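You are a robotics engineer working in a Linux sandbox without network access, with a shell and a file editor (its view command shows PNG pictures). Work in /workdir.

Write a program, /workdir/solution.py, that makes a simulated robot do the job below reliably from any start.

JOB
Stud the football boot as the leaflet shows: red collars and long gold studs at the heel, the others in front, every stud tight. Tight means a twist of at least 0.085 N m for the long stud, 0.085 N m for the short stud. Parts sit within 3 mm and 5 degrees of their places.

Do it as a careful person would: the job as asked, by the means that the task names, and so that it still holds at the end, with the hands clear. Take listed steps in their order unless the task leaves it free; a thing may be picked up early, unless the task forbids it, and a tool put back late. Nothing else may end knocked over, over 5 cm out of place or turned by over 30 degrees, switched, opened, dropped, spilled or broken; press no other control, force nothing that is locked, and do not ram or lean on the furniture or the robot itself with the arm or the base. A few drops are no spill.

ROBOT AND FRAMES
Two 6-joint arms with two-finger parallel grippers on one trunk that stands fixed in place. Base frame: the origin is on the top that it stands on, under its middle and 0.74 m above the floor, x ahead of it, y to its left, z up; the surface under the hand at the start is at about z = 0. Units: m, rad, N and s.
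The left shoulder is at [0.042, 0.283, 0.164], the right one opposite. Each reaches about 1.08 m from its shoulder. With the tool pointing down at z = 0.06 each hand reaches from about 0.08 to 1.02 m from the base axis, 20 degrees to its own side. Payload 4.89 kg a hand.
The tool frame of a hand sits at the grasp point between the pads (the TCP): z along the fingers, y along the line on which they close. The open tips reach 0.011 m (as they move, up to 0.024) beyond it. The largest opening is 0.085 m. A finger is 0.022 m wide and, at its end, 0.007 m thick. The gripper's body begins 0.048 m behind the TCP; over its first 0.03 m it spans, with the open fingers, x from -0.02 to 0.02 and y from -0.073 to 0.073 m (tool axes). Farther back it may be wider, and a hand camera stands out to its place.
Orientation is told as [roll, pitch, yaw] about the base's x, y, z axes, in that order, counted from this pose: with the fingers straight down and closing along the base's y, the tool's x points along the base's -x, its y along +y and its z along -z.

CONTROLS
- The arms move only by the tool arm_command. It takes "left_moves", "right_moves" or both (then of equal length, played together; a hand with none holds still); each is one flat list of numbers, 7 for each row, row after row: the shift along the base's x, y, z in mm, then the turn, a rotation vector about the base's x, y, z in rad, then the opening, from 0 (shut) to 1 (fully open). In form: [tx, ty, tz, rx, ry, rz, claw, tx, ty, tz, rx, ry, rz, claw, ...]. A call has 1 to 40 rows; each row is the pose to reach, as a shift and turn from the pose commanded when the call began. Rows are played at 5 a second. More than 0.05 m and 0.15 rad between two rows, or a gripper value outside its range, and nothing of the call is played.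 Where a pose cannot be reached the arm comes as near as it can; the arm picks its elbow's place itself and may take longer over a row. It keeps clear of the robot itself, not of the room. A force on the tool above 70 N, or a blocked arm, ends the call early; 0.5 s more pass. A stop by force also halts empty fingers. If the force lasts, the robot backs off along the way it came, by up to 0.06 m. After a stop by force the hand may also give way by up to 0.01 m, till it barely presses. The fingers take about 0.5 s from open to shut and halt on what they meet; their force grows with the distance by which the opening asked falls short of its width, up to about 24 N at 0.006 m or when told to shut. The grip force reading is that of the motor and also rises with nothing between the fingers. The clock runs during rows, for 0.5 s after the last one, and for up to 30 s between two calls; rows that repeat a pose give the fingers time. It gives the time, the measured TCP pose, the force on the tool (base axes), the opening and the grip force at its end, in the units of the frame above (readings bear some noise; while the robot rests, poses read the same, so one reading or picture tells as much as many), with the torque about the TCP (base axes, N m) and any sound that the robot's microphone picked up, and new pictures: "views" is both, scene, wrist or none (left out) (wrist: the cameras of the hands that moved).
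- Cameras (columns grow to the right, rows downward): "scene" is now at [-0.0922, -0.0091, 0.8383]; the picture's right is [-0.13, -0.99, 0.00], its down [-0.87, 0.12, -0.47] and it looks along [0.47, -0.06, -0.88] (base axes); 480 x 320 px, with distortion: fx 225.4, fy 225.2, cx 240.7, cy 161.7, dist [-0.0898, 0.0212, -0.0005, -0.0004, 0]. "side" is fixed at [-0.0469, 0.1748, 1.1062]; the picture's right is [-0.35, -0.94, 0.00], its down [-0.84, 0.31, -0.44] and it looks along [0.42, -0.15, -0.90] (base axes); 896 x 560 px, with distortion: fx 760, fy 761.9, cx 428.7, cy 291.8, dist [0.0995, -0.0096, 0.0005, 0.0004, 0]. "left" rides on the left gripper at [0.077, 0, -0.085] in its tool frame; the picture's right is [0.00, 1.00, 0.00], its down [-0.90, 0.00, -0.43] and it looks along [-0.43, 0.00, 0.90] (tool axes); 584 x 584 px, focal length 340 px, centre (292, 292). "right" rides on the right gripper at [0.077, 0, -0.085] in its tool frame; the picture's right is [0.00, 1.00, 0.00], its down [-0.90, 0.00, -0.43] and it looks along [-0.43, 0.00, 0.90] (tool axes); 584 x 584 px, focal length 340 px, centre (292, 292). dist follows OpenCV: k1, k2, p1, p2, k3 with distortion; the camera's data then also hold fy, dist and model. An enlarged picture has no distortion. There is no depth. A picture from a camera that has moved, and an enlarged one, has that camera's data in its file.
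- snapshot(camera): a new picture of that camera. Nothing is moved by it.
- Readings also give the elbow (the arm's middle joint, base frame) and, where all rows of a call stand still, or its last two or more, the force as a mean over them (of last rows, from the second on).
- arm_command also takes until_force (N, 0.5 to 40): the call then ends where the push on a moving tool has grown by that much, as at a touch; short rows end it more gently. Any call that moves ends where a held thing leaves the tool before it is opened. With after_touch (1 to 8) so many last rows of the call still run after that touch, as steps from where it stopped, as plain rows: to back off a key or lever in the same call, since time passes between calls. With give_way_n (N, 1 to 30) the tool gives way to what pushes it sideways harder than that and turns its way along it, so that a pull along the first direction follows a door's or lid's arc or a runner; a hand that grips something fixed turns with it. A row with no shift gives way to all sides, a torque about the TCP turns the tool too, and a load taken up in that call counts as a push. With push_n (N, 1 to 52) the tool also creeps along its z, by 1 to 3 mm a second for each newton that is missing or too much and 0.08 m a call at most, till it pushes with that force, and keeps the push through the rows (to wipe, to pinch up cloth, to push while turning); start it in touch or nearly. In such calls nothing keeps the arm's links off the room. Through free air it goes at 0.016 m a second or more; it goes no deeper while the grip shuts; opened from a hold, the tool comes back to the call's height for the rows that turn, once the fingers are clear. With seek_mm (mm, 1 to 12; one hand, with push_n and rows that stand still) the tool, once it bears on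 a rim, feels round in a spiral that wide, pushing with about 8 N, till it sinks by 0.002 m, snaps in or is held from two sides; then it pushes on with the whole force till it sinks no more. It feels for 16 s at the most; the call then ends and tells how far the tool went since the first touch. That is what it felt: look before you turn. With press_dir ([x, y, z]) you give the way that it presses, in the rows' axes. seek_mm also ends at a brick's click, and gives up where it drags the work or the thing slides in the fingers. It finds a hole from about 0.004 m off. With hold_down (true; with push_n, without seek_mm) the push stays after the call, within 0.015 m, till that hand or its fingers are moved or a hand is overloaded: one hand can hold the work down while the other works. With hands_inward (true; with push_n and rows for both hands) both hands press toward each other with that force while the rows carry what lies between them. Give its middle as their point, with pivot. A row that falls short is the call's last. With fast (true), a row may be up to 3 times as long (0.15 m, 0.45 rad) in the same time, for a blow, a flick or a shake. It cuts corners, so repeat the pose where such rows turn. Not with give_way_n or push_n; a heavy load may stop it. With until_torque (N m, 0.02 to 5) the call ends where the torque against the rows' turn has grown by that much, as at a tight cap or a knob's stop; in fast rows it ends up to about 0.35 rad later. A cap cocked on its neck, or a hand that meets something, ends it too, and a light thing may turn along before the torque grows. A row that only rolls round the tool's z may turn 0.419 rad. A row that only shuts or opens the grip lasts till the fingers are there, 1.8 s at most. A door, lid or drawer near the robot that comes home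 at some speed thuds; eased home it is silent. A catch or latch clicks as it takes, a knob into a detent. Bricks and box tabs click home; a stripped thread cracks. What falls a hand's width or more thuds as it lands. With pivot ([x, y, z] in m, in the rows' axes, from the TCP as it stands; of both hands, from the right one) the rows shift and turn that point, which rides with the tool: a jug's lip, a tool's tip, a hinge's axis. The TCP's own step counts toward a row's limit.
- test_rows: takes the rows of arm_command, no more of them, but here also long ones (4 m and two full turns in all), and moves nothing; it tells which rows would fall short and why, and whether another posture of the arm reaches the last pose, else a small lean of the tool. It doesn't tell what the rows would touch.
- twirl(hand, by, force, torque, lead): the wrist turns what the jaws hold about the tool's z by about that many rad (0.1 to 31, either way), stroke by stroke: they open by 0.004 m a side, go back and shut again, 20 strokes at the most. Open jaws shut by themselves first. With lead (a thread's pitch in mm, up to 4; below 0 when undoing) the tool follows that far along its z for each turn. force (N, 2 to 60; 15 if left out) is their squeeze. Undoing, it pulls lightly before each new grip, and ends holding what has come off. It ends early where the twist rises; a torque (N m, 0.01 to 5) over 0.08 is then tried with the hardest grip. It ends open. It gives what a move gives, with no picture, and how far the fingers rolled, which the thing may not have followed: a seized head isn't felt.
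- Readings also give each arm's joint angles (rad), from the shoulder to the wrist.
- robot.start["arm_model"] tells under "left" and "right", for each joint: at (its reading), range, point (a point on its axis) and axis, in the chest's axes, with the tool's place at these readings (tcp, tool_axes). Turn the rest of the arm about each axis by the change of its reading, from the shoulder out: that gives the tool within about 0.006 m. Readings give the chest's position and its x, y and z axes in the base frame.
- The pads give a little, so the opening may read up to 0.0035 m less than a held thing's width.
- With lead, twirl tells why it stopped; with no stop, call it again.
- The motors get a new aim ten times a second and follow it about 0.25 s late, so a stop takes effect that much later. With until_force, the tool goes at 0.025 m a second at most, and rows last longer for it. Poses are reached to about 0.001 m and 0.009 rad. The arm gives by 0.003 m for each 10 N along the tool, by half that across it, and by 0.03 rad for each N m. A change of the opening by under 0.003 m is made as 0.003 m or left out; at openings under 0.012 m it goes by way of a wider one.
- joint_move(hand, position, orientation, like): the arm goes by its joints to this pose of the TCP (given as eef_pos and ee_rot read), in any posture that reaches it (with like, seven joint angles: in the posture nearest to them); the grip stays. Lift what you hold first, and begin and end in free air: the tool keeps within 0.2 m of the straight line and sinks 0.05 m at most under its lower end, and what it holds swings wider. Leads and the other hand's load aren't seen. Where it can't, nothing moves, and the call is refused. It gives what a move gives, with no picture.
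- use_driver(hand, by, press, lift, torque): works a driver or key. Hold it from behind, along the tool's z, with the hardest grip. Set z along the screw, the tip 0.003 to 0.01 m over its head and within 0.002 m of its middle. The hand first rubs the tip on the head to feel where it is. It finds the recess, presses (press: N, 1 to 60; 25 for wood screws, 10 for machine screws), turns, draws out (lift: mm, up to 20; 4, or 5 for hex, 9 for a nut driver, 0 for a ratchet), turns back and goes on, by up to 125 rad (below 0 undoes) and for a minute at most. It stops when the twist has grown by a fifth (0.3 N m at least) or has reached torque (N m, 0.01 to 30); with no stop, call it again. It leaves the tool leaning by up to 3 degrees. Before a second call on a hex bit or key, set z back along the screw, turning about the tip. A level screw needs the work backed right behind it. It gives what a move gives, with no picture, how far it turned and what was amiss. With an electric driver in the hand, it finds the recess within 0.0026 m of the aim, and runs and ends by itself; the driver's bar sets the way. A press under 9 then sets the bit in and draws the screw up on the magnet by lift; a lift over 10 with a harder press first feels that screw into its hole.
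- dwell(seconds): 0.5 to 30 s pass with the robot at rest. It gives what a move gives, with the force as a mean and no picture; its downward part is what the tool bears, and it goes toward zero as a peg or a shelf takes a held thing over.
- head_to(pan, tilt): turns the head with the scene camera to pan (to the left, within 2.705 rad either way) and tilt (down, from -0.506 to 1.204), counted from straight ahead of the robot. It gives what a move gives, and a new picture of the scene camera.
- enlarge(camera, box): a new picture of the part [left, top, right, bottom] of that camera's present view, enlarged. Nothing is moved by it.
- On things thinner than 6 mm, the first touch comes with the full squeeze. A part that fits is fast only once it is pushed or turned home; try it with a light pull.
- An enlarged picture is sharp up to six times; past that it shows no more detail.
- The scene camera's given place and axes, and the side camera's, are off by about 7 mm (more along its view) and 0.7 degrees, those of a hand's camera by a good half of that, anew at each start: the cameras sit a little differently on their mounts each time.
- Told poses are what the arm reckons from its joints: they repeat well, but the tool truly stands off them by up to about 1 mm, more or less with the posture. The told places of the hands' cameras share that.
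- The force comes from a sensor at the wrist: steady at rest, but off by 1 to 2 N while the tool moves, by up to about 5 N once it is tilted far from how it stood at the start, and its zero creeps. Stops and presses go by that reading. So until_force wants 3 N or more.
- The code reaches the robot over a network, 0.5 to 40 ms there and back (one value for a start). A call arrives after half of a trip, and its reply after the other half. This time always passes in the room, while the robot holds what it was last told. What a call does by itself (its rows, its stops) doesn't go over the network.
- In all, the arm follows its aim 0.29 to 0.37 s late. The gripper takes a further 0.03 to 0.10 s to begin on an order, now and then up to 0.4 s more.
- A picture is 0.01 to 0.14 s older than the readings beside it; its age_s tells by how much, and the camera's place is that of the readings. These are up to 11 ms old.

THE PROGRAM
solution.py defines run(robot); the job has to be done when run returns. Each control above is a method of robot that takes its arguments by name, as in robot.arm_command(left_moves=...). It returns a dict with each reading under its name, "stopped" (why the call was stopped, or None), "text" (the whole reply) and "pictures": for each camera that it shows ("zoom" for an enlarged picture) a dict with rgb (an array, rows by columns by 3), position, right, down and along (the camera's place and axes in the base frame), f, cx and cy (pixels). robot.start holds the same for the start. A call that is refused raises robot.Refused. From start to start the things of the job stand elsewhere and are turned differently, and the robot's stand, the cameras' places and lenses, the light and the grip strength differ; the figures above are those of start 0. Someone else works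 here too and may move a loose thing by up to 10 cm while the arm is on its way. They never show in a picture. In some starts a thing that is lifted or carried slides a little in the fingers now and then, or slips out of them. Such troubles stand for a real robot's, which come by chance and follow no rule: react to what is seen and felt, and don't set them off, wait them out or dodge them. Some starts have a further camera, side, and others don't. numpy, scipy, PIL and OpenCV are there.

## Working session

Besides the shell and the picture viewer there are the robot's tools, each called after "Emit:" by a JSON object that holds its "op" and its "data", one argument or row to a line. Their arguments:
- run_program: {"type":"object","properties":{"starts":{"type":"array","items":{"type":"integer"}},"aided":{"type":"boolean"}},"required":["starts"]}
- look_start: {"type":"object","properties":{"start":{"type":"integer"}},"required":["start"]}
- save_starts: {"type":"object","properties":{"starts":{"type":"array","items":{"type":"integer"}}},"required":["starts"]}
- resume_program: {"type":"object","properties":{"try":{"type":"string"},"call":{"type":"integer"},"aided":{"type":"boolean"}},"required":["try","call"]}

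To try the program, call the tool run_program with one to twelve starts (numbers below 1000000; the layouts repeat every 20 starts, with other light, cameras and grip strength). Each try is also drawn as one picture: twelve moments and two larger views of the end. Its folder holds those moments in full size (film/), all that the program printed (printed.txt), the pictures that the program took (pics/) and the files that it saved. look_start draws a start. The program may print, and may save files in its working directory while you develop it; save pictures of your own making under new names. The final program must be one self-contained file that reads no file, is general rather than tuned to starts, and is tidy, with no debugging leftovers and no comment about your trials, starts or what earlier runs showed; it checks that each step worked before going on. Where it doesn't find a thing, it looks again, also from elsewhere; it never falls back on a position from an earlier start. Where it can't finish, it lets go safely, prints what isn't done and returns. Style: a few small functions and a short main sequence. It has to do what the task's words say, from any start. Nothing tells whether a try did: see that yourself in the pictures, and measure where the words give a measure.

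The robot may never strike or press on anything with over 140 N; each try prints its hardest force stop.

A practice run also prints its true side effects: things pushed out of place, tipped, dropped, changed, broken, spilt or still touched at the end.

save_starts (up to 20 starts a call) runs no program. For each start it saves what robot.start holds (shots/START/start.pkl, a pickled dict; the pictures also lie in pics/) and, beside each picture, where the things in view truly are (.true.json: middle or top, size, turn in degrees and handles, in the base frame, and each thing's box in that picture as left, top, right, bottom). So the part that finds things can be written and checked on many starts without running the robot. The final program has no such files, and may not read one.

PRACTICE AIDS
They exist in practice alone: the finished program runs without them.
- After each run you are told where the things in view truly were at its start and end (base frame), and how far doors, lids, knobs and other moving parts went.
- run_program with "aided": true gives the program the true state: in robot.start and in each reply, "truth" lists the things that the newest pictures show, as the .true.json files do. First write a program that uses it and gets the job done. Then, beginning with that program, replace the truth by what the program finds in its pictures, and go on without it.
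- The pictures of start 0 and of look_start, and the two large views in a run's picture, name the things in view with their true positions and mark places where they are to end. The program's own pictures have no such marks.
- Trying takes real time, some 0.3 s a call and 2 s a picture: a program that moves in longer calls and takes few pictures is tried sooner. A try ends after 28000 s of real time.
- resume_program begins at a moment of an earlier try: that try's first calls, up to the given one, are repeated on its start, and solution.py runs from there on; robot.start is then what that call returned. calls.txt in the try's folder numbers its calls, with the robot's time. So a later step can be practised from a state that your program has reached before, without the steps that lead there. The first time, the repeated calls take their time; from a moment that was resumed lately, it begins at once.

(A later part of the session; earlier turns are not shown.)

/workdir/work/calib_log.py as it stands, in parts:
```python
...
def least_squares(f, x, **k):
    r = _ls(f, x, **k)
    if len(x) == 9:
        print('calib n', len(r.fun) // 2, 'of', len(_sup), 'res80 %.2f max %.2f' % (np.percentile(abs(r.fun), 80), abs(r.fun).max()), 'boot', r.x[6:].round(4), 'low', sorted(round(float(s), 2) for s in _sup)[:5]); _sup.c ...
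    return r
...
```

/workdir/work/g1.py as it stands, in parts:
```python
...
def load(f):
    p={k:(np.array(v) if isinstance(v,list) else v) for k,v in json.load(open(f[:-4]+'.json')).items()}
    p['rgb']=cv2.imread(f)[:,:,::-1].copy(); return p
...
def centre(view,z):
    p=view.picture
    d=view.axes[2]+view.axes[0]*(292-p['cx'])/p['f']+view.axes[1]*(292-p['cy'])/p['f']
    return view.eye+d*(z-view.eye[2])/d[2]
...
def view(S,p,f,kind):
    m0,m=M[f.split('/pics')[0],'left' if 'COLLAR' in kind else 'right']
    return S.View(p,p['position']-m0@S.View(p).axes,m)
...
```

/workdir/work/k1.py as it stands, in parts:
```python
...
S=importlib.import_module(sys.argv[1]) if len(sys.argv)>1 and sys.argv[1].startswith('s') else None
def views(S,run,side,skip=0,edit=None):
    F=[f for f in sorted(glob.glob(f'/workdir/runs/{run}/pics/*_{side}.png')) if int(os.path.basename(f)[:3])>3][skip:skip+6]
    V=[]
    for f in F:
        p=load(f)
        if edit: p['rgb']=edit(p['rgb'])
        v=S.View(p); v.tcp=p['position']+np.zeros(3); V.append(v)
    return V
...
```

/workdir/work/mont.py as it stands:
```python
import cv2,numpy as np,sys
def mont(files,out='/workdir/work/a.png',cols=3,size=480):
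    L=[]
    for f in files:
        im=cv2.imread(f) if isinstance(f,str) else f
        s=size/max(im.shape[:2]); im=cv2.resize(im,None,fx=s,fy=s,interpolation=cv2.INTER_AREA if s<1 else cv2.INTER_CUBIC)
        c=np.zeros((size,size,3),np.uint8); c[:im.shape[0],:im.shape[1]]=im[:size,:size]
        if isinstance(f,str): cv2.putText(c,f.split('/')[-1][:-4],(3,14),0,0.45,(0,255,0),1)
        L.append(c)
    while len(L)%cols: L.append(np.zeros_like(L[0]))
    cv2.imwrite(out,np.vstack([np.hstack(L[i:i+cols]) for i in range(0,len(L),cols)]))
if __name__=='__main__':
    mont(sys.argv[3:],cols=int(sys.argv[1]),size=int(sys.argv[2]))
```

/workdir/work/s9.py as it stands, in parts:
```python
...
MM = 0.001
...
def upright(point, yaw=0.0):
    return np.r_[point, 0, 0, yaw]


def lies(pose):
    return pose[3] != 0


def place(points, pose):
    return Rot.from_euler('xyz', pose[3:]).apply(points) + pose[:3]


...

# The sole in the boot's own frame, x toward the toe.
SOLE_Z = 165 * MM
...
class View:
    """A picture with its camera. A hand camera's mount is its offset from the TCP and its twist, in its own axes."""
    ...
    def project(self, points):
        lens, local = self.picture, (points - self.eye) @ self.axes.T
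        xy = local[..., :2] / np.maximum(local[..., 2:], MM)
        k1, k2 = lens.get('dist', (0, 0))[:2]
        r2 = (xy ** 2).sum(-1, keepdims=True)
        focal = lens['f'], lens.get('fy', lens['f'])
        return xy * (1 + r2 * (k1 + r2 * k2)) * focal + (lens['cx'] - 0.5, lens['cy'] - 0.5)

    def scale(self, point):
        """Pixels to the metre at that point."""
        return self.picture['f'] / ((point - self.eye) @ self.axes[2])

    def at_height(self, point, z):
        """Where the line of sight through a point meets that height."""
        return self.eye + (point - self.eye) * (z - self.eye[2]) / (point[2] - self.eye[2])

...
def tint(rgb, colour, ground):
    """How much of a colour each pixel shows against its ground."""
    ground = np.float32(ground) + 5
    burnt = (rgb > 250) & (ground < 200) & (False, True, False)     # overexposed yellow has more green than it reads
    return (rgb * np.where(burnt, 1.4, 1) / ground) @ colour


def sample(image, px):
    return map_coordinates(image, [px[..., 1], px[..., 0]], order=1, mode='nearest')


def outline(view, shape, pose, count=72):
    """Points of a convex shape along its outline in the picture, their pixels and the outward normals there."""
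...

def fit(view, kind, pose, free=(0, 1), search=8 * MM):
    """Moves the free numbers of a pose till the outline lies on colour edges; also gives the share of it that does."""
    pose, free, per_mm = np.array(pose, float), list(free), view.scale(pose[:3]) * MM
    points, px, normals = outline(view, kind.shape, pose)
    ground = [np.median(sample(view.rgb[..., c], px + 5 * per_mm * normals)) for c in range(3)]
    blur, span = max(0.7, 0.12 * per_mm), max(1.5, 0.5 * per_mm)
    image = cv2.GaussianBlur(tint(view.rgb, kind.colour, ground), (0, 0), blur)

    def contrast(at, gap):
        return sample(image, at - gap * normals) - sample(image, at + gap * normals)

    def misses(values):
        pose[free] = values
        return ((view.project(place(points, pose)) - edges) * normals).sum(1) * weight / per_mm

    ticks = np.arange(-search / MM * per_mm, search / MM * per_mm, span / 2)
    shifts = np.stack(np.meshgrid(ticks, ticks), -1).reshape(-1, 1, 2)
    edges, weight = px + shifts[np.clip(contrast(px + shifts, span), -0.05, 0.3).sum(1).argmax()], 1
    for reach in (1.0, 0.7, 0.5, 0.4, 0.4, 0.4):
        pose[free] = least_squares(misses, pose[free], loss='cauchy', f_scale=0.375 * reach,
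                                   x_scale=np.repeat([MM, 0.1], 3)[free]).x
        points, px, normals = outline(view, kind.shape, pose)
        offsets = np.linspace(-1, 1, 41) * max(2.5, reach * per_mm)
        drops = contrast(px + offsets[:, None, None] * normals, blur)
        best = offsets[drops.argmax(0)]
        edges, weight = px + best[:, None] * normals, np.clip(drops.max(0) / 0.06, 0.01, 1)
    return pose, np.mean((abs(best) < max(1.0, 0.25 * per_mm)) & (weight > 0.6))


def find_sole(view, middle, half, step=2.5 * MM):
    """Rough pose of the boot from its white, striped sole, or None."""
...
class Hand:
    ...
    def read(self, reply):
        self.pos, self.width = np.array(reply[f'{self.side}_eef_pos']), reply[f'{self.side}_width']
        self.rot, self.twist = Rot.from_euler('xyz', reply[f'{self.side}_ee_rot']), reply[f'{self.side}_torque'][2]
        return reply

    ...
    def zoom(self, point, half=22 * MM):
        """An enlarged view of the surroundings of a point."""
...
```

View /workdir/work/a.png

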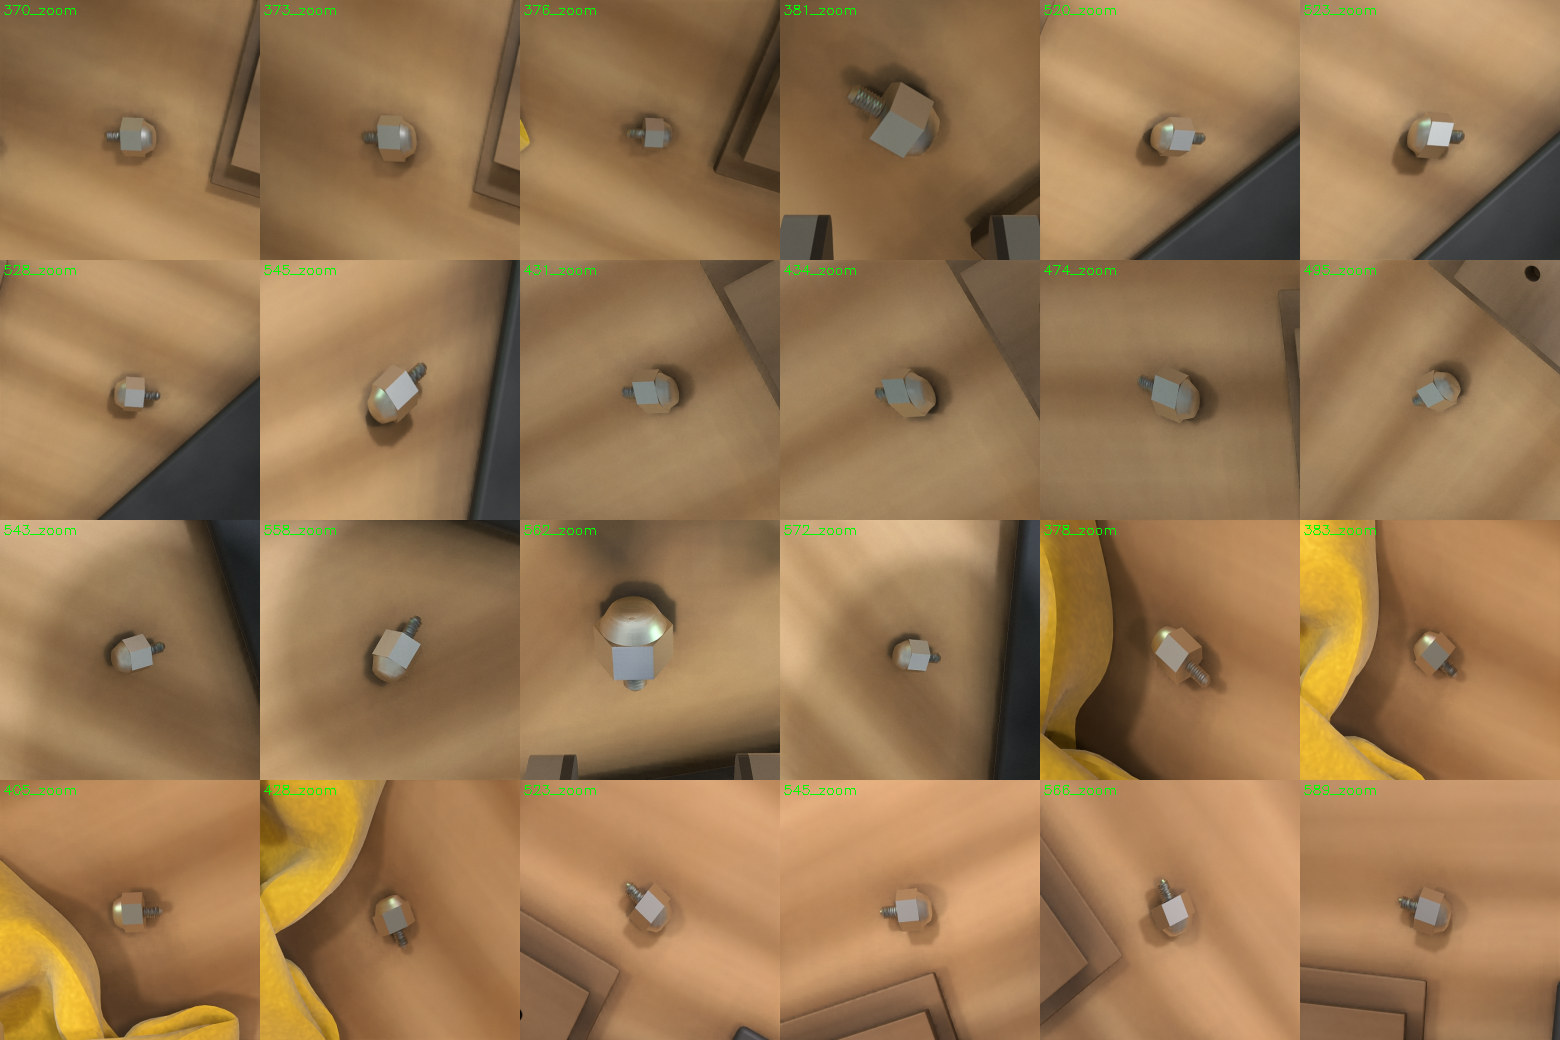

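```bash
cd /workdir && cat > work/w1.py <<'EOF'
import sys; sys.path.insert(0,'/workdir/work')
import numpy as np, s9 as S, time
from s9 import *
from g1 import load, centre
import pickle, glob, os
from multiprocessing import Pool
R=pickle.load(open('/workdir/work/lying_short.pkl','rb'))
Y=[21,175,159,-140,159,-59]
POS=[(f,t,y) for (t,L),y in zip(R,Y) for f in L]
# 90507
NEG=[]
for f in sorted(glob.glob('/workdir/runs/054_start90507/pics/*zoom.png')):
    if int(os.path.basename(f)[:3])<468: continue
    v=View(load(f)); c=centre(v,.014)
    if np.linalg.norm(c[:2]-(0.272,-0.028))<0.016: POS.append((f[9:],(0.272,-0.028),-133))
    else: NEG.append(f[9:])
RIDGES = np.array([edge for s in (-1, 1) for edge in (
    ((4 * s, 7, 0), (4 * s, 7, 8)), ((-4, 7, 4 + 4 * s), (4, 7, 4 + 4 * s)), ((4 * s, 7, 0), (8 * s, 0, 0)),
    ((4 * s, 7, 8), (8 * s, 0, 8)), ((2.3 * s, 0, -7.5), (2.3 * s, 0, -2)))]) * MM
def fit_ridges(view, origin, RIDGES=RIDGES, thr=0.1):
    per_mm = view.scale(origin) * MM
    image = cv2.GaussianBlur(np.log(view.rgb + np.float32(10)), (0, 0), max(0.7, 0.12 * per_mm))
    ticks = np.arange(-9, 9, 0.25) * per_mm
    shifts = np.stack(np.meshgrid(ticks, ticks), -1).reshape(-1, 1, 2)
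    points = np.concatenate([RIDGES[:, 0] * t + RIDGES[:, 1] * (1 - t) for t in np.linspace(0.1, 0.9, 5)])
    best=(0,)
    for yaw in np.radians(np.arange(0, 360, 4)):
        pose = np.r_[origin, np.pi / 2, 0, yaw]
        px = view.project(place(points, pose))
        n = (px[:len(RIDGES)] - px[-len(RIDGES):]) @ [[0, -1], [1, 0]]
        n = np.tile(n / np.linalg.norm(n, axis=1, keepdims=True), (5, 1)) * 0.3 * per_mm
        a, b = (cv2.remap(image, np.float32(px + shifts + s * n), None, cv2.INTER_LINEAR, borderMode=cv2.BORDER_REPLICATE) for s in (-1, 1))
        score = np.minimum(abs(a - b).max(-1) / thr, 1).mean(1)
        if score.max() > best[0]:
            sh = shifts[score.argmax(), 0]
            pose[:3] = view.at_height(origin + sh @ view.axes[:2] / per_mm * MM, origin[2])
            best = score.max(), pose
    return best[1], best[0]
def job(a):
    f,t,y=a
    v=View(load('/workdir/'+f)); pt=centre(v,.026); pt[2]=.02
    if v.eye[2]<0.25: pt=centre(v,.013)
    out=[]
    for z in (.007,.027):
        p,s=fit_ridges(v,v.at_height(pt,z))
        out.append((round(float(s),2), None if y is None else int((np.degrees(p[5])-y+180)%360-180)))
    return f.split('/')[1][4:]+'/'+f.split('/')[-1][:3], round(float(v.eye[2]),2), out
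if __name__=='__main__':
    t=time.time()
    for o in Pool(4).map(job,POS): print(o)
    print(time.time()-t)
    O=Pool(4).map(job,[(f,None,None) for f in NEG])
    print(sorted([max(s for s,_ in o[2]) for o in O])[::-1])
EOF
python3 work/w1.py
```

```text
('start3/370', 0.38, [(0.89, 179), (0.85, 179)])
('start3/373', 0.41, [(0.91, 179), (0.86, 179)])
('start3/376', 0.41, [(0.9, 179), (0.86, 179)])
('start3/381', 0.18, [(0.93, 179), (0.76, -173)])
('start3/385', 0.13, [(0.94, 179), (0.78, -77)])
('start3/397', 0.38, [(0.91, 179), (0.87, 179)])
('start3/400', 0.41, [(0.88, 179), (0.87, 179)])
('start3/403', 0.41, [(0.8, 179), (0.79, 179)])
('start3/408', 0.17, [(0.84, 179), (0.69, -101)])
('start3/421', 0.38, [(0.87, 179), (0.88, 179)])
('start3/425', 0.42, [(0.88, 179), (0.87, 179)])
('start3/428', 0.41, [(0.93, 179), (0.87, 179)])
('start3/432', 0.18, [(0.93, 179), (0.71, -153)])
('start3/445', 0.38, [(0.9, 179), (0.83, 179)])
('start3/448', 0.41, [(0.92, 179), (0.91, 179)])
('start3/451', 0.41, [(0.82, 179), (0.79, 179)])
('start3/455', 0.18, [(0.94, 179), (0.7, -173)])
('start3/469', 0.39, [(0.88, 179), (0.87, 179)])
('start3/472', 0.41, [(0.9, 179), (0.88, 179)])
('start3/475', 0.42, [(0.84, 179), (0.82, 179)])
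('start3/520', 0.38, [(0.9, -155), (0.86, -155)])
('start3/523', 0.41, [(0.83, -155), (0.82, -155)])
('start3/528', 0.41, [(0.94, -155), (0.92, -155)])
('start3/545', 0.38, [(0.87, -155), (0.9, -155)])
('start3/552', 0.41, [(0.91, -155), (0.91, -155)])
('start3/569', 0.38, [(0.89, -155), (0.88, -155)])
('start3/572', 0.41, [(0.85, -155), (0.82, -155)])
('start3/578', 0.42, [(0.94, -155), (0.93, -155)])
('start3/595', 0.38, [(0.92, -155), (0.89, -155)])
('start3/603', 0.42, [(0.92, -155), (0.91, -155)])
('start3/628', 0.41, [(0.84, -155), (0.86, -155)])
('start5/431', 0.38, [(0.85, 1), (0.81, 1)])
('start5/434', 0.41, [(0.82, 1), (0.85, 1)])
('start5/474', 0.39, [(0.86, 1), (0.83, 1)])
('start5/495', 0.38, [(0.82, 1), (0.78, 1)])
('start5/498', 0.41, [(0.88, 1), (0.87, 1)])
('start5/501', 0.41, [(0.9, 1), (0.84, 1)])
('start5/543', 0.38, [(0.95, -180), (0.89, -180)])
('start5/558', 0.38, [(0.9, -180), (0.91, -180)])
('start5/562', 0.15, [(0.82, -92), (0.74, 136)])
('start5/572', 0.39, [(0.92, -180), (0.86, -176)])
('start5/587', 0.38, [(0.93, -180), (0.91, -180)])
('start5/609', 0.41, [(0.88, -180), (0.86, -180)])
('start9/378', 0.38, [(0.91, -179), (0.89, -179)])
('start9/383', 0.41, [(0.86, -179), (0.85, -179)])
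('start9/405', 0.42, [(0.84, -179), (0.83, -179)])
('start9/428', 0.41, [(0.88, -179), (0.85, -179)])
('start9/446', 0.38, [(0.93, -179), (0.93, -179)])
('start9/451', 0.41, [(0.85, -179), (0.86, -179)])
('start9/470', 0.41, [(0.93, -179), (0.96, -179)])
('start9/474', 0.42, [(0.83, -179), (0.83, -179)])
('start9/523', 0.41, [(0.81, -137), (0.84, -141)])
('start9/545', 0.42, [(0.81, -137), (0.88, -137)])
('start9/566', 0.41, [(0.79, -137), (0.82, -137)])
('start9/589', 0.41, [(0.82, -137), (0.88, -137)])
('start9/611', 0.41, [(0.82, -141), (0.86, -137)])
('start90507/469', 0.38, [(0.74, -179), (0.9, -179)])
('start90507/473', 0.17, [(0.76, -179), (0.9, -179)])
('start90507/482', 0.38, [(0.84, -179), (0.93, -179)])
('start90507/486', 0.41, [(0.78, -179), (0.87, -179)])
('start90507/494', 0.41, [(0.81, -179), (0.92, -179)])
('start90507/508', 0.38, [(0.76, -179), (0.9, -179)])
('start90507/536', 0.38, [(0.86, -179), (0.9, -179)])
('start90507/540', 0.42, [(0.8, -179), (0.86, -179)])
('start90507/548', 0.41, [(0.79, -179), (0.87, -179)])
('start90507/564', 0.38, [(0.74, -179), (0.9, -179)])
('start90507/568', 0.17, [(0.77, -179), (0.88, -179)])
('start90507/577', 0.38, [(0.69, -179), (0.85, -179)])
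('start90507/580', 0.41, [(0.62, -87), (0.62, -87)])
163.46281790733337
[0.82, 0.77, 0.74, 0.73, 0.73, 0.7, 0.7, 0.69, 0.69, 0.68, 0.68, 0.67, 0.67, 0.66, 0.66, 0.66, 0.66, 0.66, 0.64, 0.61, 0.6, 0.6, 0.6, 0.6, 0.6, 0.58, 0.58, 0.57, 0.57, 0.57, 0.57, 0.56, 0.56, 0.55, 0.55, 0.54, 0.53, 0.52, 0.52, 0.51, 0.51, 0.48, 0.48, 0.48, 0.46, 0.43, 0.43, 0.4, 0.25, 0.14]
```

```bash
cd /workdir && cat > work/w2.py <<'EOF'
from w1 import *
from mont import mont
def draw(a):
    f,z=a
    v=View(load('/workdir/'+f)); pt=centre(v,.026); pt[2]=.02
    if v.eye[2]<0.25: pt=centre(v,.013)
    p,s=fit_ridges(v,v.at_height(pt,z))
    c=v.project(p[:3]); h=int(v.scale(p[:3])*0.018); k=400/(2*h)
    M=np.array([[k,0,-(c[0]-h)*k],[0,k,-(c[1]-h)*k]])
    im=cv2.warpAffine(v.rgb[:,:,::-1].copy(),M,(400,400),flags=cv2.INTER_CUBIC)
    for e in RIDGES:
        q=(v.project(place(e,p))-(c-h))*k
        cv2.line(im,tuple(np.int32(q[0])),tuple(np.int32(q[1])),(0,255,0),1)
    cv2.putText(im,f'{f[-18:-9]} z{z} {s:.2f}',(3,16),0,0.6,(0,0,255),2)
    return im
P='runs/054_start90507/pics/%s_zoom.png'
J=[(P%'473',.007),(P%'473',.027),(P%'469',.007),(P%'469',.027),('runs/039_start3/pics/381_zoom.png',.007),('runs/039_start3/pics/520_zoom.png',.007),('runs/039_start5/pics/431_zoom.png',.007),('runs/039_start5/pics/562_zoom.png',.007),('runs/039_start9/pics/378_zoom.png',.007),('runs/039_start9/pics/545_zoom.png',.007),(P%'580',.007),('runs/039_start3/pics/408_zoom.png',.007)]
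if __name__=='__main__': mont(Pool(4).map(draw,J),cols=4,size=330)
EOF
cd work && python3 w2.py; cat ../runs/054_start90507/pics/468_right.json ../runs/039_start3/pics/000_right.json
```

```text
{"position": [0.2537, -0.1599, 0.3843], "right": [0.0026, 1.0, -0.0026], "down": [0.9036, -0.0012, 0.4282], "along": [0.4282, -0.0035, -0.9036], "f": 339.5, "cx": 292.0, "cy": 292.0, "age_s": 0.093}{"position": [0.4379, -0.2226, 0.5076], "right": [-0.0008, 1.0, -0.0005], "down": [0.9022, 0.001, 0.4312], "along": [0.4312, -0.0001, -0.9022], "f": 339.5, "cx": 292.0, "cy": 292.0, "age_s": 0.105}
```

View /workdir/work/a.png

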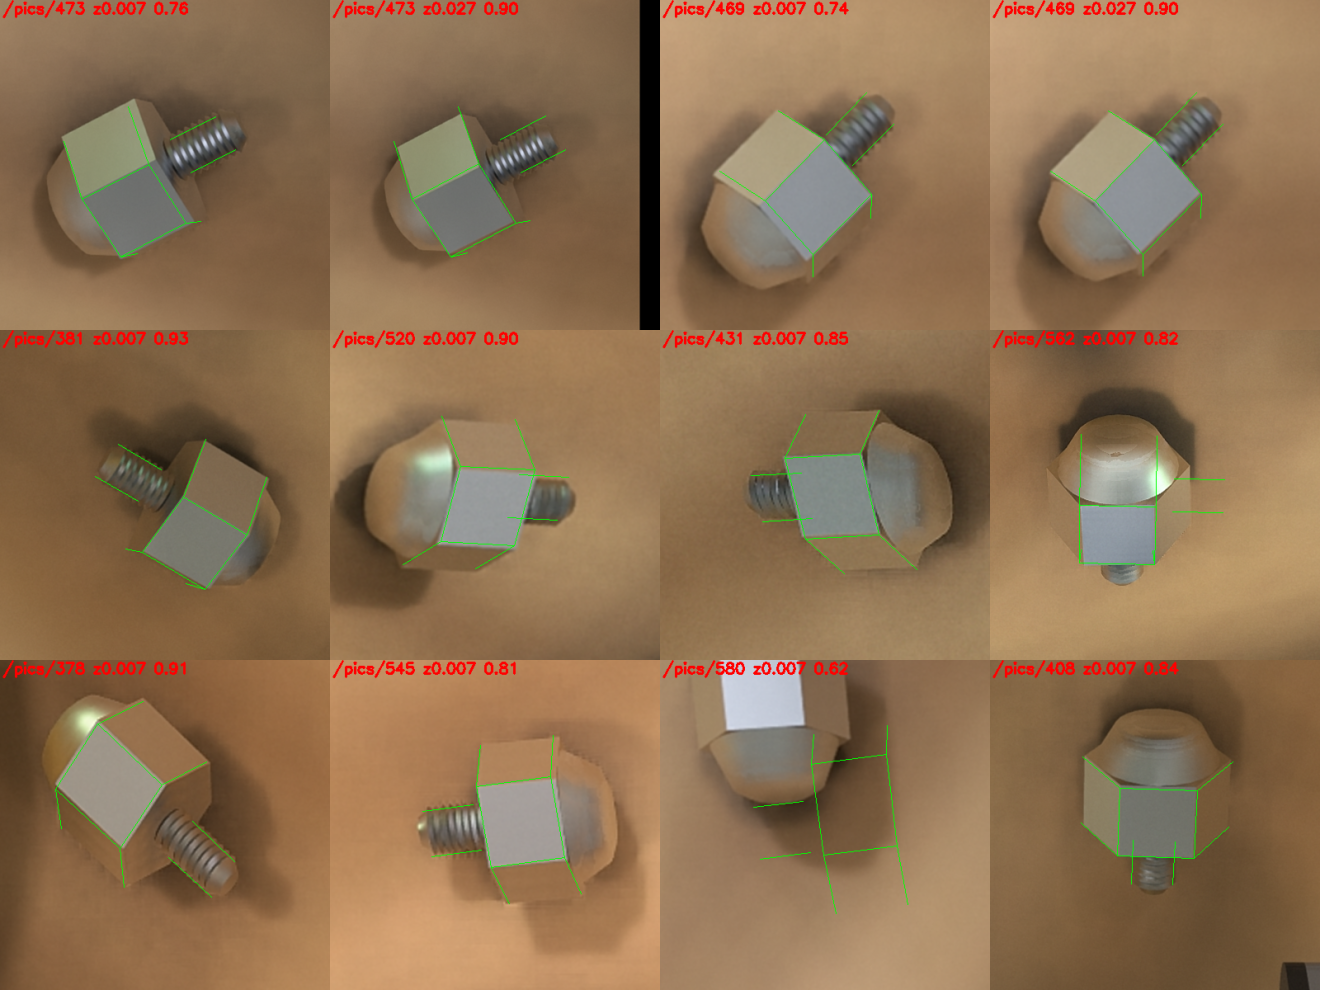

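```bash
cd /workdir && cat work/k4.py; sed -n 30,40p work/g1.py; ls runs | grep -E "^0(3[0-9]|4[01])_" | tr '\n' ' '; grep -h DROP runs/03*/printed.txt runs/04[01]*/printed.txt -H | cut -c1-200
```

```text
import sys; sys.path.insert(0,'/workdir/work')
import numpy as np, s6 as S
from k1 import views
from g1 import *
from scipy.optimize import least_squares
from multiprocessing import Pool
def job(a):
    run,side=a; out=[]
    V=views(S,run,side)
    for v in V: v.tcp=v.eye-(np.array([0,-(0.077*-0.9+0.085*0.43),0.077*-0.43-0.085*0.9])*[1,-1,1])@v.axes
    boot=S.find_sole(V[0],np.r_[V[0].tcp[:2],.165],.25)
    if boot is None: return a,None
    m0=np.r_[V[0].axes@(V[0].eye-V[0].tcp),0,0,0]
    for search in(.010,.016):
        G=[];n=0
        for v in V:
            for k,s in enumerate(S.place(S.SOCKETS,boot)):
                if np.all(abs(v.project(s)-(292,210))<(260,180)):
                    pose,sup=S.fit(v,S.SOCKET,S.upright(s),(0,1,2),search=search); n+=1
                    if sup>.5: G.append((v,k,v.project(pose[:3]+[0,0,.003])))
        def misses(x):
            so=S.place(S.SOCKETS,S.upright([x[6],x[7],.168],x[8]))
            return np.concatenate([S.View(v.picture,v.tcp,x[:6]).project(so[k])-px for v,k,px in G])
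        b=least_squares(misses,np.r_[m0,boot[[0,1,5]]],loss='soft_l1',f_scale=.3,x_scale=1e-3)
        out.append((len(G),n,int((abs(b.fun).reshape(-1,2).max(1)>3).sum()),round(float(np.percentile(abs(b.fun),80)),2),((b.x[:3]-m0[:3])*1e3).round(1).tolist()))
    return a,out
if __name__=='__main__':
    runs=['040_start7']+[os.path.basename(d) for d in sorted(glob.glob('/workdir/runs/02[567]_*')+glob.glob('/workdir/runs/03[35]_*'))]
    O=Pool(2).map(job,[(r,s) for r in runs for s in('right','left')])
    print(len(O),'no sole',[a for a,o in O if o is None]); O=[(a,o) for a,o in O if o]
    for j in(0,1): print('min n',sorted(o[j][0] for a,o in O)[:8],'outliers',np.bincount([o[j][2] for a,o in O]),'res',sorted(o[j][3] for a,o in O)[-4:])
    print('mount sd',np.std([o[1][4] for a,o in O],0),'max',np.abs([o[1][4] for a,o in O]).max(0))
    for a,o in O:
        if o[0][0]<22 or np.linalg.norm(np.subtract(o[0][4],o[1][4]))>.4: print(a,o)
def view(S,p,f,kind):
    m0,m=M[f.split('/pics')[0],'left' if 'COLLAR' in kind else 'right']
    return S.View(p,p['position']-m0@S.View(p).axes,m)
def evaluate(S,f,kind,role,edit=None):
    p=load(f)
    if edit: p['rgb']=edit(p['rgb'])
    k=getattr(S,kind); v=view(S,p,f,kind)
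    if role in('far','near','down'):
        z=k.levels[0]; pt=centre(v,z+(0 if role=='down' else .006)); pt[2]=z
        if S.is_collar(k): return S.fit(v,k,S.upright(pt))
        return max((S.fit(v,k,S.upright(pt,y),(0,1,5)) for y in(0,.35,.7)),key=lambda r:r[1])
030_start7408 031_start7408 032_start14 032_start202 032_start203 032_start7404 033_start52410 033_start52411 033_start52412 033_start52413 033_start52414 033_start52415 033_start52416 033_start52417 033_start52418 033_start52419 034_start14 034_start203 034_start52418 035_start81300 035_start81301 035_start81302 035_start81303 035_start81304 035_start81305 035_start81306 035_start81307 035_start81308 035_start81309 036_start1 036_start5 037_start1 038_start1 039_start3 039_start5 039_start9 040_start12 040_start7 040_start8 041_start7 041_start81303 041_start81308 runs/034_start14/printed.txt:DROP ('red collar', 0) ('sole', 0, 0) at [ 0.344 -0.013  0.165] [('red stud collar', [0.344, -0.014, 0.17])]
runs/034_start14/printed.txt:DROP ('red collar', 1) ('sole', 1, 0.02) at [0.304 0.079 0.165] [('red stud collar', [0.304, 0.078, 0.17])]
runs/034_start14/printed.txt:DROP ('long stud', 0) ('sole', 1, 0.025) at [0.345 0.087 0.165] [('long stud', [0.345, 0.086, 0.183])]
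runs/034_start14/printed.txt:DROP ('yellow collar', 2) ('sole', 0.4, 0) at [ 0.357 -0.023  0.165] [('yellow stud collar', [0.358, -0.023, 0.17])]
runs/034_start14/printed.txt:DROP ('yellow collar', 3) ('sole', 1, 0.05) at [ 0.321 -0.049  0.165] [('yellow stud collar', [0.314, -0.054, 0.173])]
runs/034_start14/printed.txt:DROP ('yellow collar', 4) ('way', 0.5, 0) at [0.357 0.084 0.2  ] [('red stud collar', [0.344, 0.087, 0.169])]
runs/034_start14/printed.txt:DROP ('yellow collar', 5) ('sole', 0.6, 0) at [ 0.341 -0.066  0.165] [('yellow stud collar', [0.341, -0.067, 0.17])]
runs/034_start14/printed.txt:DROP ('short stud', 3) ('sole', 1, 0.03) at [ 0.321 -0.049  0.165] [('short stud', [0.362, -0.025, 0.173])]
runs/034_start203/printed.txt:DROP ('red collar', 0) ('sole', 0, 0) at [0.288 0.008 0.165] [('red stud collar', [0.288, 0.009, 0.17])]
runs/034_start203/printed.txt:DROP ('red collar', 1) ('sole', 1, 0.02) at [ 0.386 -0.01   0.165] [('red stud collar', [0.386, -0.01, 0.17])]
runs/034_start203/printed.txt:DROP ('long stud', 0) ('sole', 1, 0.025) at [ 0.37  -0.049  0.165] [('long stud', [0.369, -0.049, 0.183])]
runs/034_start203/printed.txt:DROP ('yellow collar', 2) ('sole', 0.4, 0) at [0.272 0.002 0.165] [('yellow stud collar', [0.272, 0.003, 0.17])]
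runs/034_start203/printed.txt:DROP ('yellow collar', 3) ('sole', 1, 0.05) at [0.271 0.047 0.165] [('yellow stud collar', [0.27, 0.048, 0.173])]
runs/034_start203/printed.txt:DROP ('yellow collar', 4) ('way', 0.5, 0) at [0.298 0.113 0.201] [('yellow stud collar', [0.298, 0.113, 0.005])]
runs/034_start203/printed.txt:DROP ('yellow collar', 5) ('sole', 0.6, 0) at [0.246 0.04  0.165] [('yellow stud collar', [0.246, 0.041, 0.17])]
runs/034_start203/printed.txt:DROP ('short stud', 3) ('sole', 1, 0.03) at [0.271 0.047 0.165] [('short stud', [0.271, 0.046, 0.181])]
runs/034_start52418/printed.txt:DROP ('red collar', 0) ('sole', 0, 0) at [ 0.279 -0.034  0.165] [('red stud collar', [0.279, -0.034, 0.17])]
runs/034_start52418/printed.txt:DROP ('red collar', 1) ('sole', 1, 0.02) at [ 0.212 -0.108  0.165] [('red stud collar', [0.212, -0.108, 0.17])]
runs/034_start52418/printed.txt:DROP ('long stud', 0) ('sole', 1, 0.025) at [ 0.188 -0.074  0.165] [('long stud', [0.187, -0.074, 0.183])]
runs/034_start52418/printed.txt:DROP ('yellow collar', 2) ('sole', 0.4, 0) at [ 0.282 -0.017  0.165] [('yellow stud collar', [0.283, -0.018, 0.17])]
runs/034_start52418/printed.txt:DROP ('yellow collar', 3) ('sole', 1, 0.05) at [ 0.321 -0.04   0.165] [('yellow stud collar', [0.325, -0.035, 0.173])]
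runs/034_start52418/printed.txt:DROP ('yellow collar', 4) ('way', 0.5, 0) at [0.304 0.101 0.2  ] [('yellow stud collar', [0.304, 0.101, 0.005])]
runs/034_start52418/printed.txt:DROP ('yellow collar', 5) ('sole', 0.6, 0) at [ 0.328 -0.015  0.165] [('yellow stud collar', [0.33, -0.012, 0.17])]
runs/034_start52418/printed.txt:DROP ('short stud', 3) ('sole', 1, 0.03) at [ 0.321 -0.04   0.165] [('short stud', [0.318, -0.04, 0.181])]
runs/036_start1/printed.txt:DROP ('long stud', 0) ('way', -0.1, 0) at [ 0.305 -0.22   0.242] [('long stud', [0.299, -0.198, 0.027]), ('long stud', [0.371, -0.235, 0.025])]
runs/036_start5/printed.txt:DROP ('long stud', 0) ('way', -0.1, 0) at [ 0.211 -0.264  0.241] [('long stud', [0.208, -0.266, 0.033]), ('long stud', [0.271, -0.283, 0.025])]
runs/038_start1/printed.txt:DROP ('long stud', 0) ('way', -0.1, 0) at [ 0.305 -0.22   0.242] [('long stud', [0.32, -0.196, 0.027]), ('long stud', [0.371, -0.235, 0.025])]
runs/039_start3/printed.txt:DROP ('long stud', 0) ('way', -0.4, 0) at [ 0.337 -0.365  0.263] [([0.372, -0.369, 0.007], 90, 143.0)]
runs/039_start3/printed.txt:DROP ('long stud', 1) ('sole', 0.2, 0) at [0.307 0.005 0.165] [([0.307, 0.004, 0.178], 0, -90.0)]
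runs/039_start3/printed.txt:DROP ('short stud', 2) ('way', -0.3, 0) at [ 0.322 -0.222  0.256] [([0.356, -0.322, 0.007], 90, 21.0)]
runs/039_start3/printed.txt:DROP ('short stud', 3) ('way', 0.3, 0) at [ 0.264 -0.12   0.214] [([0.249, -0.071, 0.007], 90, 175.0)]
runs/039_start5/printed.txt:DROP ('long stud', 0) ('way', -0.4, 0) at [ 0.212 -0.347  0.261] [([0.229, -0.373, 0.007], 90, 103.0)]
runs/039_start5/printed.txt:DROP ('long stud', 1) ('sole', 0.2, 0) at [0.218 0.051 0.165] [([0.218, 0.051, 0.178], 0, -90.0)]
runs/039_start5/printed.txt:DROP ('short stud', 2) ('way', -0.3, 0) at [ 0.212 -0.378  0.253] [([0.207, -0.358, 0.007], 90, 159.0)]
runs/039_start5/printed.txt:DROP ('short stud', 3) ('way', 0.3, 0) at [ 0.253 -0.156  0.214] [([0.273, -0.041, 0.007], 90, -140.0)]
runs/039_start9/printed.txt:DROP ('long stud', 0) ('way', -0.4, 0) at [ 0.188 -0.357  0.261] [([0.338, -0.406, 0.007], 90, -156.0)]
runs/039_start9/printed.txt:DROP ('long stud', 1) ('sole', 0.2, 0) at [ 0.234 -0.003  0.165] [([0.235, -0.004, 0.178], 0, -90.0)]
runs/039_start9/printed.txt:DROP ('short stud', 2) ('way', -0.3, 0) at [ 0.269 -0.341  0.256] [([0.271, -0.449, 0.007], 90, 159.0)]
runs/039_start9/printed.txt:DROP ('short stud', 3) ('way', 0.3, 0) at [ 0.216 -0.158  0.214] [([0.148, -0.183, 0.007], 90, -59.0)]
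runs/040_start12/printed.txt:DROP ('long stud', 0) ('sole', 0.2, 0) at [0.305 0.028 0.165] [([0.306, 0.028, 0.178], 0, -87.0)]
runs/040_start12/printed.txt:DROP ('long stud', 1) ('tip', 0.2, 0.03) at [0.297 0.026 0.165] [([0.499, 0.011, 0.007], 90, -99.0)]
runs/040_start7/printed.txt:DROP ('long stud', 0) ('sole', 0.2, 0) at [0.337 0.094 0.165] [([0.35, 0.078, 0.172], 90, 166.0)]
runs/040_start7/printed.txt:DROP ('long stud', 1) ('tip', 0.2, 0.03) at [0.337 0.086 0.165] [([0.398, 0.081, 0.172], 90, -79.0)]
runs/040_start8/printed.txt:DROP ('long stud', 0) ('sole', 0.2, 0) at [0.326 0.001 0.165] [([0.326, 0.0, 0.178], 0, -92.0)]
runs/040_start8/printed.txt:DROP ('long stud', 1) ('tip', 0.2, 0.03) at [0.328 0.009 0.165] [([0.38, 0.004, 0.172], 90, -90.0)]
```

```bash
cd /workdir/work && cat > w3.py <<'EOF'
import sys; sys.path.insert(0,'/workdir/work')
import numpy as np, s9 as S, re
from k1 import views
from g1 import load, centre
import pickle, glob, os
from scipy.optimize import least_squares
from multiprocessing import Pool
OFF=np.array([0,-(0.077*-0.9+0.085*0.43),0.077*-0.43-0.085*0.9])*[1,-1,1]
def calib(run):
    V=views(S,run,'right')
    for v in V: v.tcp=v.eye-OFF@v.axes
    boot=S.find_sole(V[0],np.r_[V[0].tcp[:2],.165],.25); G=[]
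    for v in V:
        for k,s in enumerate(S.place(S.SOCKETS,boot)):
            if np.all(abs(v.project(s)-(292,210))<(260,180)):
                pose,sup=S.fit(v,S.SOCKET,S.upright(s),(0,1,2),search=.016)
                if sup>.5: G.append((v,k,v.project(pose[:3]+[0,0,.003])))
    def misses(x):
        so=S.place(S.SOCKETS,S.upright([x[6],x[7],.168],x[8]))
        return np.concatenate([S.View(v.picture,v.tcp,x[:6]).project(so[k])-px for v,k,px in G])
    return run,least_squares(misses,np.r_[OFF,0,0,0,boot[[0,1,5]]],loss='soft_l1',f_scale=.3,x_scale=1e-3).x[:6]
if __name__=='__main__':
    runs=['039_start3','039_start5','039_start9','054_start90507','053_start64033','035_start81301','040_start12','040_start7','040_start8','036_start1','038_start1','041_start7','041_start81303','041_start81308']
    M=dict(Pool(4).map(calib,runs)); pickle.dump(M,open('mounts2.pkl','wb'))
    for r in M: print(r,((M[r][:3]-OFF)*1e3).round(1))
EOF
python3 w3.py; grep -h DROP ../runs/041*/printed.txt -H | cut -c1-200
cp s9.py s10.py; python3 - <<'EOF'
p='/workdir/work/s10.py'
s=open(p).read()
def rep(a,b):
    global s
    assert s.count(a)==1,a; s=s.replace(a,b)
rep('''# The sole in the boot's own frame''','''# The edges that show on a lying stud: those of its hexagon's upper flats, and the sides of its shank.
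RIDGES = np.array([edge for s in (-1, 1) for edge in (
    ((4.04 * s, 7, 0), (4.04 * s, 7, 8)), ((-4.04, 7, 4 + 4 * s), (4.04, 7, 4 + 4 * s)),
    ((4.04 * s, 7, 0), (8.08 * s, 0, 0)), ((4.04 * s, 7, 8), (8.08 * s, 0, 8)),
    ((2.3 * s, 0, -7), (2.3 * s, 0, -2)))]) * MM

# The sole in the boot's own frame''')
rep('''def fit(view, kind, pose''','''def ridges(view, pose):
    """Points along the edges of a lying stud, their pixels and the normals there."""
    points = np.linspace(RIDGES[:, 0], RIDGES[:, 1], 8)[1:-1].reshape(-1, 3)
    px = view.project(place(points, pose))
    normals = np.tile((px[:len(RIDGES)] - px[-len(RIDGES):]) @ [[0, -1], [1, 0]], (6, 1))
    return points, px, normals / np.linalg.norm(normals, axis=1, keepdims=True)


def fit(view, kind, pose''')
rep('''    points, px, normals = outline(view, kind.shape, pose)
    ground =''','''    trace = (lambda: ridges(view, pose)) if lies(pose) else (lambda: outline(view, kind.shape, pose))
    points, px, normals = trace()
    ground =''')
rep('''    image = cv2.GaussianBlur(tint(view.rgb, kind.colour, ground), (0, 0), blur)

    def contrast(at, gap):
        return sample(image, at - gap * normals) - sample(image, at + gap * normals)
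''','''    layers = cv2.split(np.log(view.rgb + np.float32(10))) if lies(pose) else [tint(view.rgb, kind.colour, ground)]
    layers = [cv2.GaussianBlur(layer, (0, 0), blur) for layer in layers]

    def contrast(at, gap):
        steps = [sample(layer, at - gap * normals) - sample(layer, at + gap * normals) for layer in layers]
        return np.abs(steps).max(0) if lies(pose) else steps[0]
''')
rep('''        points, px, normals = outline(view, kind.shape, pose)
        offsets''','''        points, px, normals = trace()
        offsets''')
open(p,'w').write(s)
EOF
cat > w4.py <<'EOF'
import sys; sys.path.insert(0,'/workdir/work')
import numpy as np, s10 as S, time
from g1 import load, centre
import pickle, glob, os
from w3 import OFF
from multiprocessing import Pool
M=pickle.load(open('/workdir/work/mounts2.pkl','rb'))
def view(f,S=S):
    p=load(f); return S.View(p,p['position']-OFF@S.View(p).axes,M[f.split('/')[-3]])
SILVER=[('039_start3',(.356,-.322,.007),360,500),('039_start3',(.249,-.071,.007),500,700),('039_start5',(.207,-.358,.007),420,520),('039_start5',(.273,-.041,.007),520,700),
 ('039_start9',(.271,-.449,.007),370,500),('039_start9',(.148,-.183,.007),500,700),('054_start90507',(.272,-.028,.007),468,700)]
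GOLD=[('039_start3',(.372,-.369,.007),140,260),('039_start5',(.229,-.373,.007),140,260),('039_start9',(.338,-.406,.007),140,260),('040_start12',(.499,.011,.007),180,400),
 ('040_start7',(.35,.078,.172),140,260),('040_start7',(.398,.081,.172),180,400),('040_start8',(.38,.004,.172),180,400),('036_start1',(.299,-.198,.027),140,260),('038_start1',(.32,-.196,.027),140,260)]
def cases(L,most=5):
    out=[]
    for run,t,a,b in L:
        C=[]
        for f in sorted(glob.glob(f'/workdir/runs/{run}/pics/*zoom.png')):
            if a<=int(os.path.basename(f)[:3])<b:
                v=view(f); c=centre(v,t[2]+.006)
                if np.linalg.norm(c[:2]-t[:2])<0.016: C.append((f,t,v.eye[2]-t[2]))
        out+=[c for c in C if c[2]>.25][:most]+[c for c in C if c[2]<=.25]
    return out
def job(a):
    f,t,h=a; v=view(f); t0=time.time()
    pt=np.array(t)+(0.002,-0.002,0.003); out=[]
    for z in ((.007,.027) if t[2]<.1 else (.172,)):
        L=[S.fit(v,S.SHORT_STUD,np.r_[v.at_height(pt,z),np.pi/2,0,y],(0,1,5)) for y in np.arange(30)*np.pi/15]
        p,s=max(L,key=lambda r:r[1])
        other=max([s2 for p2,s2 in L if abs((p2[5]-p[5]+np.pi)%(2*np.pi)-np.pi)>.5])
        out.append((round(float(s),2),round(float(other),2),int(np.degrees(p[5])%360),((p[:2]-t[:2])*1e3).round().astype(int).tolist()))
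    return f.split('/')[3][4:]+'/'+f.split('/')[-1][:3],round(float(h),2),t[2],out,round(time.time()-t0)
if __name__=='__main__':
    for o in Pool(4).map(job,cases(SILVER,3)+cases(GOLD,2)): print(*o)
EOF
python3 w4.py
```

```text
039_start3 [ 1.2 -3.1 -7. ]
039_start5 [-0.3  0.  -8.2]
039_start9 [-6.3 -3.4 -3.3]
054_start90507 [-0.8 -0.5  8.7]
053_start64033 [ 2.3  2.1 -6.8]
035_start81301 [-0.1  4.7  0.6]
040_start12 [-1.1  3.3  0.5]
040_start7 [  1.9   0.7 -10.5]
040_start8 [-0.8 -4.9  6.3]
036_start1 [-2.7 -0.1  3.3]
038_start1 [-3.   0.   3.2]
041_start7 [  2.    1.1 -10.5]
041_start81303 [ 1.  -4.2  0.1]
041_start81308 [ 1.3 -2.1 -3.2]
start3/370 0.38 0.007 [(0.57, 0.53, 201, [1, -4]), (0.72, 0.63, 201, [-5, -1])] 11
start3/373 0.41 0.007 [(0.65, 0.48, 200, [0, -3]), (0.73, 0.53, 200, [0, 2])] 11
start3/376 0.41 0.007 [(0.53, 0.5, 200, [0, -4]), (0.75, 0.7, 200, [-5, -9])] 11
start3/381 0.18 0.007 [(0.63, 0.57, 199, [0, -3]), (0.58, 0.45, 204, [-7, -12])] 11
start3/385 0.12 0.007 [(0.58, 0.53, 200, [0, -3]), (0.47, 0.45, 148, [-15, -15])] 12
start3/408 0.16 0.007 [(0.65, 0.63, 111, [-5, -1]), (0.57, 0.55, 204, [-3, 7])] 12
start3/432 0.18 0.007 [(0.67, 0.62, 19, [-3, 4]), (0.42, 0.38, 223, [-11, -4])] 11
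start3/455 0.18 0.007 [(0.65, 0.62, 201, [0, -3]), (0.45, 0.4, 222, [-11, -5])] 12
start3/520 0.38 0.007 [(0.57, 0.55, 19, [-1, 1]), (0.75, 0.65, 19, [0, -10])] 11
start3/523 0.41 0.007 [(0.53, 0.45, 18, [0, 1]), (0.65, 0.52, 19, [4, -6])] 11
start3/528 0.41 0.007 [(0.58, 0.5, 19, [-1, 1]), (0.78, 0.77, 18, [-5, -2])] 11
start5/431 0.39 0.007 [(0.52, 0.52, 250, [3, 1]), (0.7, 0.53, 158, [0, 8])] 11
start5/434 0.41 0.007 [(0.55, 0.53, 335, [0, 6]), (0.62, 0.62, 157, [4, 10])] 11
start5/474 0.39 0.007 [(0.55, 0.52, 158, [-3, -2]), (0.7, 0.6, 158, [-1, 6])] 11
start5/543 0.38 0.007 [(0.5, 0.5, 39, [-4, 1]), (0.68, 0.63, 40, [-5, -10])] 10
start5/558 0.39 0.007 [(0.67, 0.53, 39, [-4, 3]), (0.83, 0.67, 39, [-5, -5])] 11
start5/572 0.39 0.007 [(0.62, 0.57, 310, [2, 1]), (0.65, 0.6, 40, [-4, -11])] 10
start5/547 0.17 0.007 [(0.6, 0.58, 40, [-2, 1]), (0.52, 0.48, 217, [12, -17])] 11
start5/562 0.14 0.007 [(0.67, 0.63, 309, [3, 1]), (0.48, 0.47, 128, [7, -18])] 12
start5/577 0.17 0.007 [(0.58, 0.58, 40, [-2, 2]), (0.47, 0.45, 33, [8, -10])] 11
start5/591 0.16 0.007 [(0.55, 0.55, 40, [-2, 1]), (0.5, 0.48, 307, [12, -12])] 11
start9/378 0.38 0.007 [(0.63, 0.52, 339, [0, 3]), (0.83, 0.63, 338, [-1, 10])] 10
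start9/383 0.41 0.007 [(0.55, 0.5, 339, [0, 2]), (0.8, 0.6, 339, [-1, 2])] 10
start9/405 0.41 0.007 [(0.57, 0.5, 339, [0, 2]), (0.75, 0.58, 339, [-1, 5])] 11
start9/523 0.41 0.007 [(0.62, 0.55, 162, [-1, -3]), (0.72, 0.67, 162, [0, -3])] 10
start9/545 0.41 0.007 [(0.57, 0.45, 162, [-1, -3]), (0.78, 0.57, 162, [0, 1])] 10
start9/566 0.41 0.007 [(0.65, 0.52, 162, [-1, -3]), (0.8, 0.72, 161, [1, -4])] 11
start90507/469 0.37 0.007 [(0.57, 0.47, 46, [-1, 1]), (0.75, 0.58, 47, [-3, -6])] 10
start90507/482 0.37 0.007 [(0.57, 0.48, 46, [-1, 1]), (0.73, 0.6, 46, [-2, -8])] 11
start90507/486 0.4 0.007 [(0.55, 0.52, 47, [-1, 1]), (0.7, 0.45, 47, [3, -4])] 11
start90507/473 0.15 0.007 [(0.68, 0.53, 47, [-2, 1]), (0.53, 0.5, 43, [-12, -3])] 11
start90507/568 0.15 0.007 [(0.68, 0.55, 47, [-1, 1]), (0.58, 0.48, 43, [-11, -3])] 12
start3/156 0.38 0.007 [(0.62, 0.55, 322, [2, 2]), (0.75, 0.58, 323, [-4, 8])] 11
start3/161 0.16 0.007 [(0.75, 0.68, 322, [3, 3]), (0.57, 0.53, 325, [10, 11])] 11
start5/157 0.39 0.007 [(0.68, 0.62, 102, [-6, -1]), (0.87, 0.77, 103, [-4, 5])] 11
start5/163 0.18 0.007 [(0.6, 0.57, 282, [3, 1]), (0.53, 0.48, 99, [-8, -2])] 12
start9/158 0.38 0.007 [(0.68, 0.55, 308, [3, 3]), (0.68, 0.58, 310, [-1, 8])] 11
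start9/163 0.15 0.007 [(0.57, 0.53, 39, [-3, 3]), (0.48, 0.43, 312, [11, 10])] 8
start12/214 0.41 0.007 [(0.67, 0.67, 82, [-3, 3]), (0.78, 0.67, 81, [-10, -9])] 5
start12/219 0.15 0.007 [(0.7, 0.68, 82, [-3, 1]), (0.57, 0.53, 121, [-9, -1])] 11
start7/203 0.28 0.172 [(0.65, 0.55, 345, [0, 4])] 4
start7/207 0.16 0.172 [(0.62, 0.57, 344, [1, 4])] 4
start7/269 0.28 0.172 [(0.63, 0.62, 280, [4, 1])] 6
start7/300 0.28 0.172 [(0.73, 0.65, 281, [3, 0])] 5
start8/213 0.26 0.172 [(0.62, 0.62, 95, [-4, 0])] 4
start8/217 0.14 0.172 [(0.65, 0.58, 272, [4, 1])] 6
```

```bash
cd /workdir/work && cat > w5.py <<'EOF'
from w4 import *
from scipy.optimize import minimize
def model(R,L,r=2.3,z0=0):
    h=R*.866
    return np.array([edge for s in (-1, 1) for edge in (
    ((R/2*s,h,z0),(R/2*s,h,L)),((-R/2,h,z0 if s<0 else L),(R/2,h,z0 if s<0 else L)),((R/2*s,h,z0),(R*s,0,z0)),((R/2*s,h,L),(R*s,0,L)),((r*s,0,-7),(r*s,0,-2)))])*1e-3
import w1
def job(a):
    f,t,h=a; v=view(f)
    pose,s=w1.fit_ridges(v,np.array(t),model(8.1,8.6))
    per=v.scale(pose[:3])*1e-3
    img=[S.cv2.GaussianBlur(np.log(v.rgb[...,c]+np.float32(10)),(0,0),max(.7,.1*per)) for c in range(3)]
    def cost(x):
        E=model(*x[3:5]); p=pose+np.r_[x[0]*1e-3,x[1]*1e-3,0,0,0,x[2]*.1]
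        pts=np.linspace(E[:,0],E[:,1],12)[1:-1].reshape(-1,3); px=v.project(S.place(pts,p))
        n=np.tile((px[:10]-px[-10:])@[[0,-1],[1,0]],(10,1)); n=n/np.linalg.norm(n,axis=1,keepdims=True)*.15*per
        return -np.sqrt(np.abs([S.sample(i,px-n)-S.sample(i,px+n) for i in img]).max(0)).mean()
    x0=np.array([0,0,0,8.1,8.6])
    r=minimize(cost,x0,method='Nelder-Mead',options=dict(initial_simplex=np.vstack([x0,x0+np.eye(5)*.3]),xatol=.005))
    return f.split('/')[3][4:]+'/'+f.split('/')[-1][:3],round(float(h),2),round(s,2),int(np.degrees(pose[5])),r.x[3:].round(2)
if __name__=='__main__':
    for o in Pool(4).map(job,cases(SILVER,1)[::2]+cases(GOLD,1)[::2]): print(*o)
EOF
python3 w5.py
```

```text
start3/370 0.38 0.92 200 [8.08 8.69]
start3/385 0.12 0.92 200 [8.14 8.64]
start3/432 0.18 0.95 204 [7.77 8.61]
start3/520 0.38 0.95 20 [8.02 8.63]
start5/543 0.38 0.97 40 [8.08 8.57]
start5/562 0.14 0.82 220 [8.04 8.56]
start5/591 0.16 0.84 220 [8.02 8.63]
start9/523 0.41 0.9 164 [8.1  8.58]
start90507/473 0.15 0.93 44 [7.96 8.59]
start3/156 0.38 0.99 324 [7.9  8.61]
start5/157 0.39 1.0 104 [7.99 8.59]
start9/158 0.38 0.95 308 [7.86 8.55]
start12/214 0.41 0.93 80 [7.71 8.67]
start7/203 0.28 0.98 344 [7.88 8.69]
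start7/269 0.28 0.99 280 [7.94 8.77]
start8/217 0.14 0.95 272 [8.11 8.59]
```

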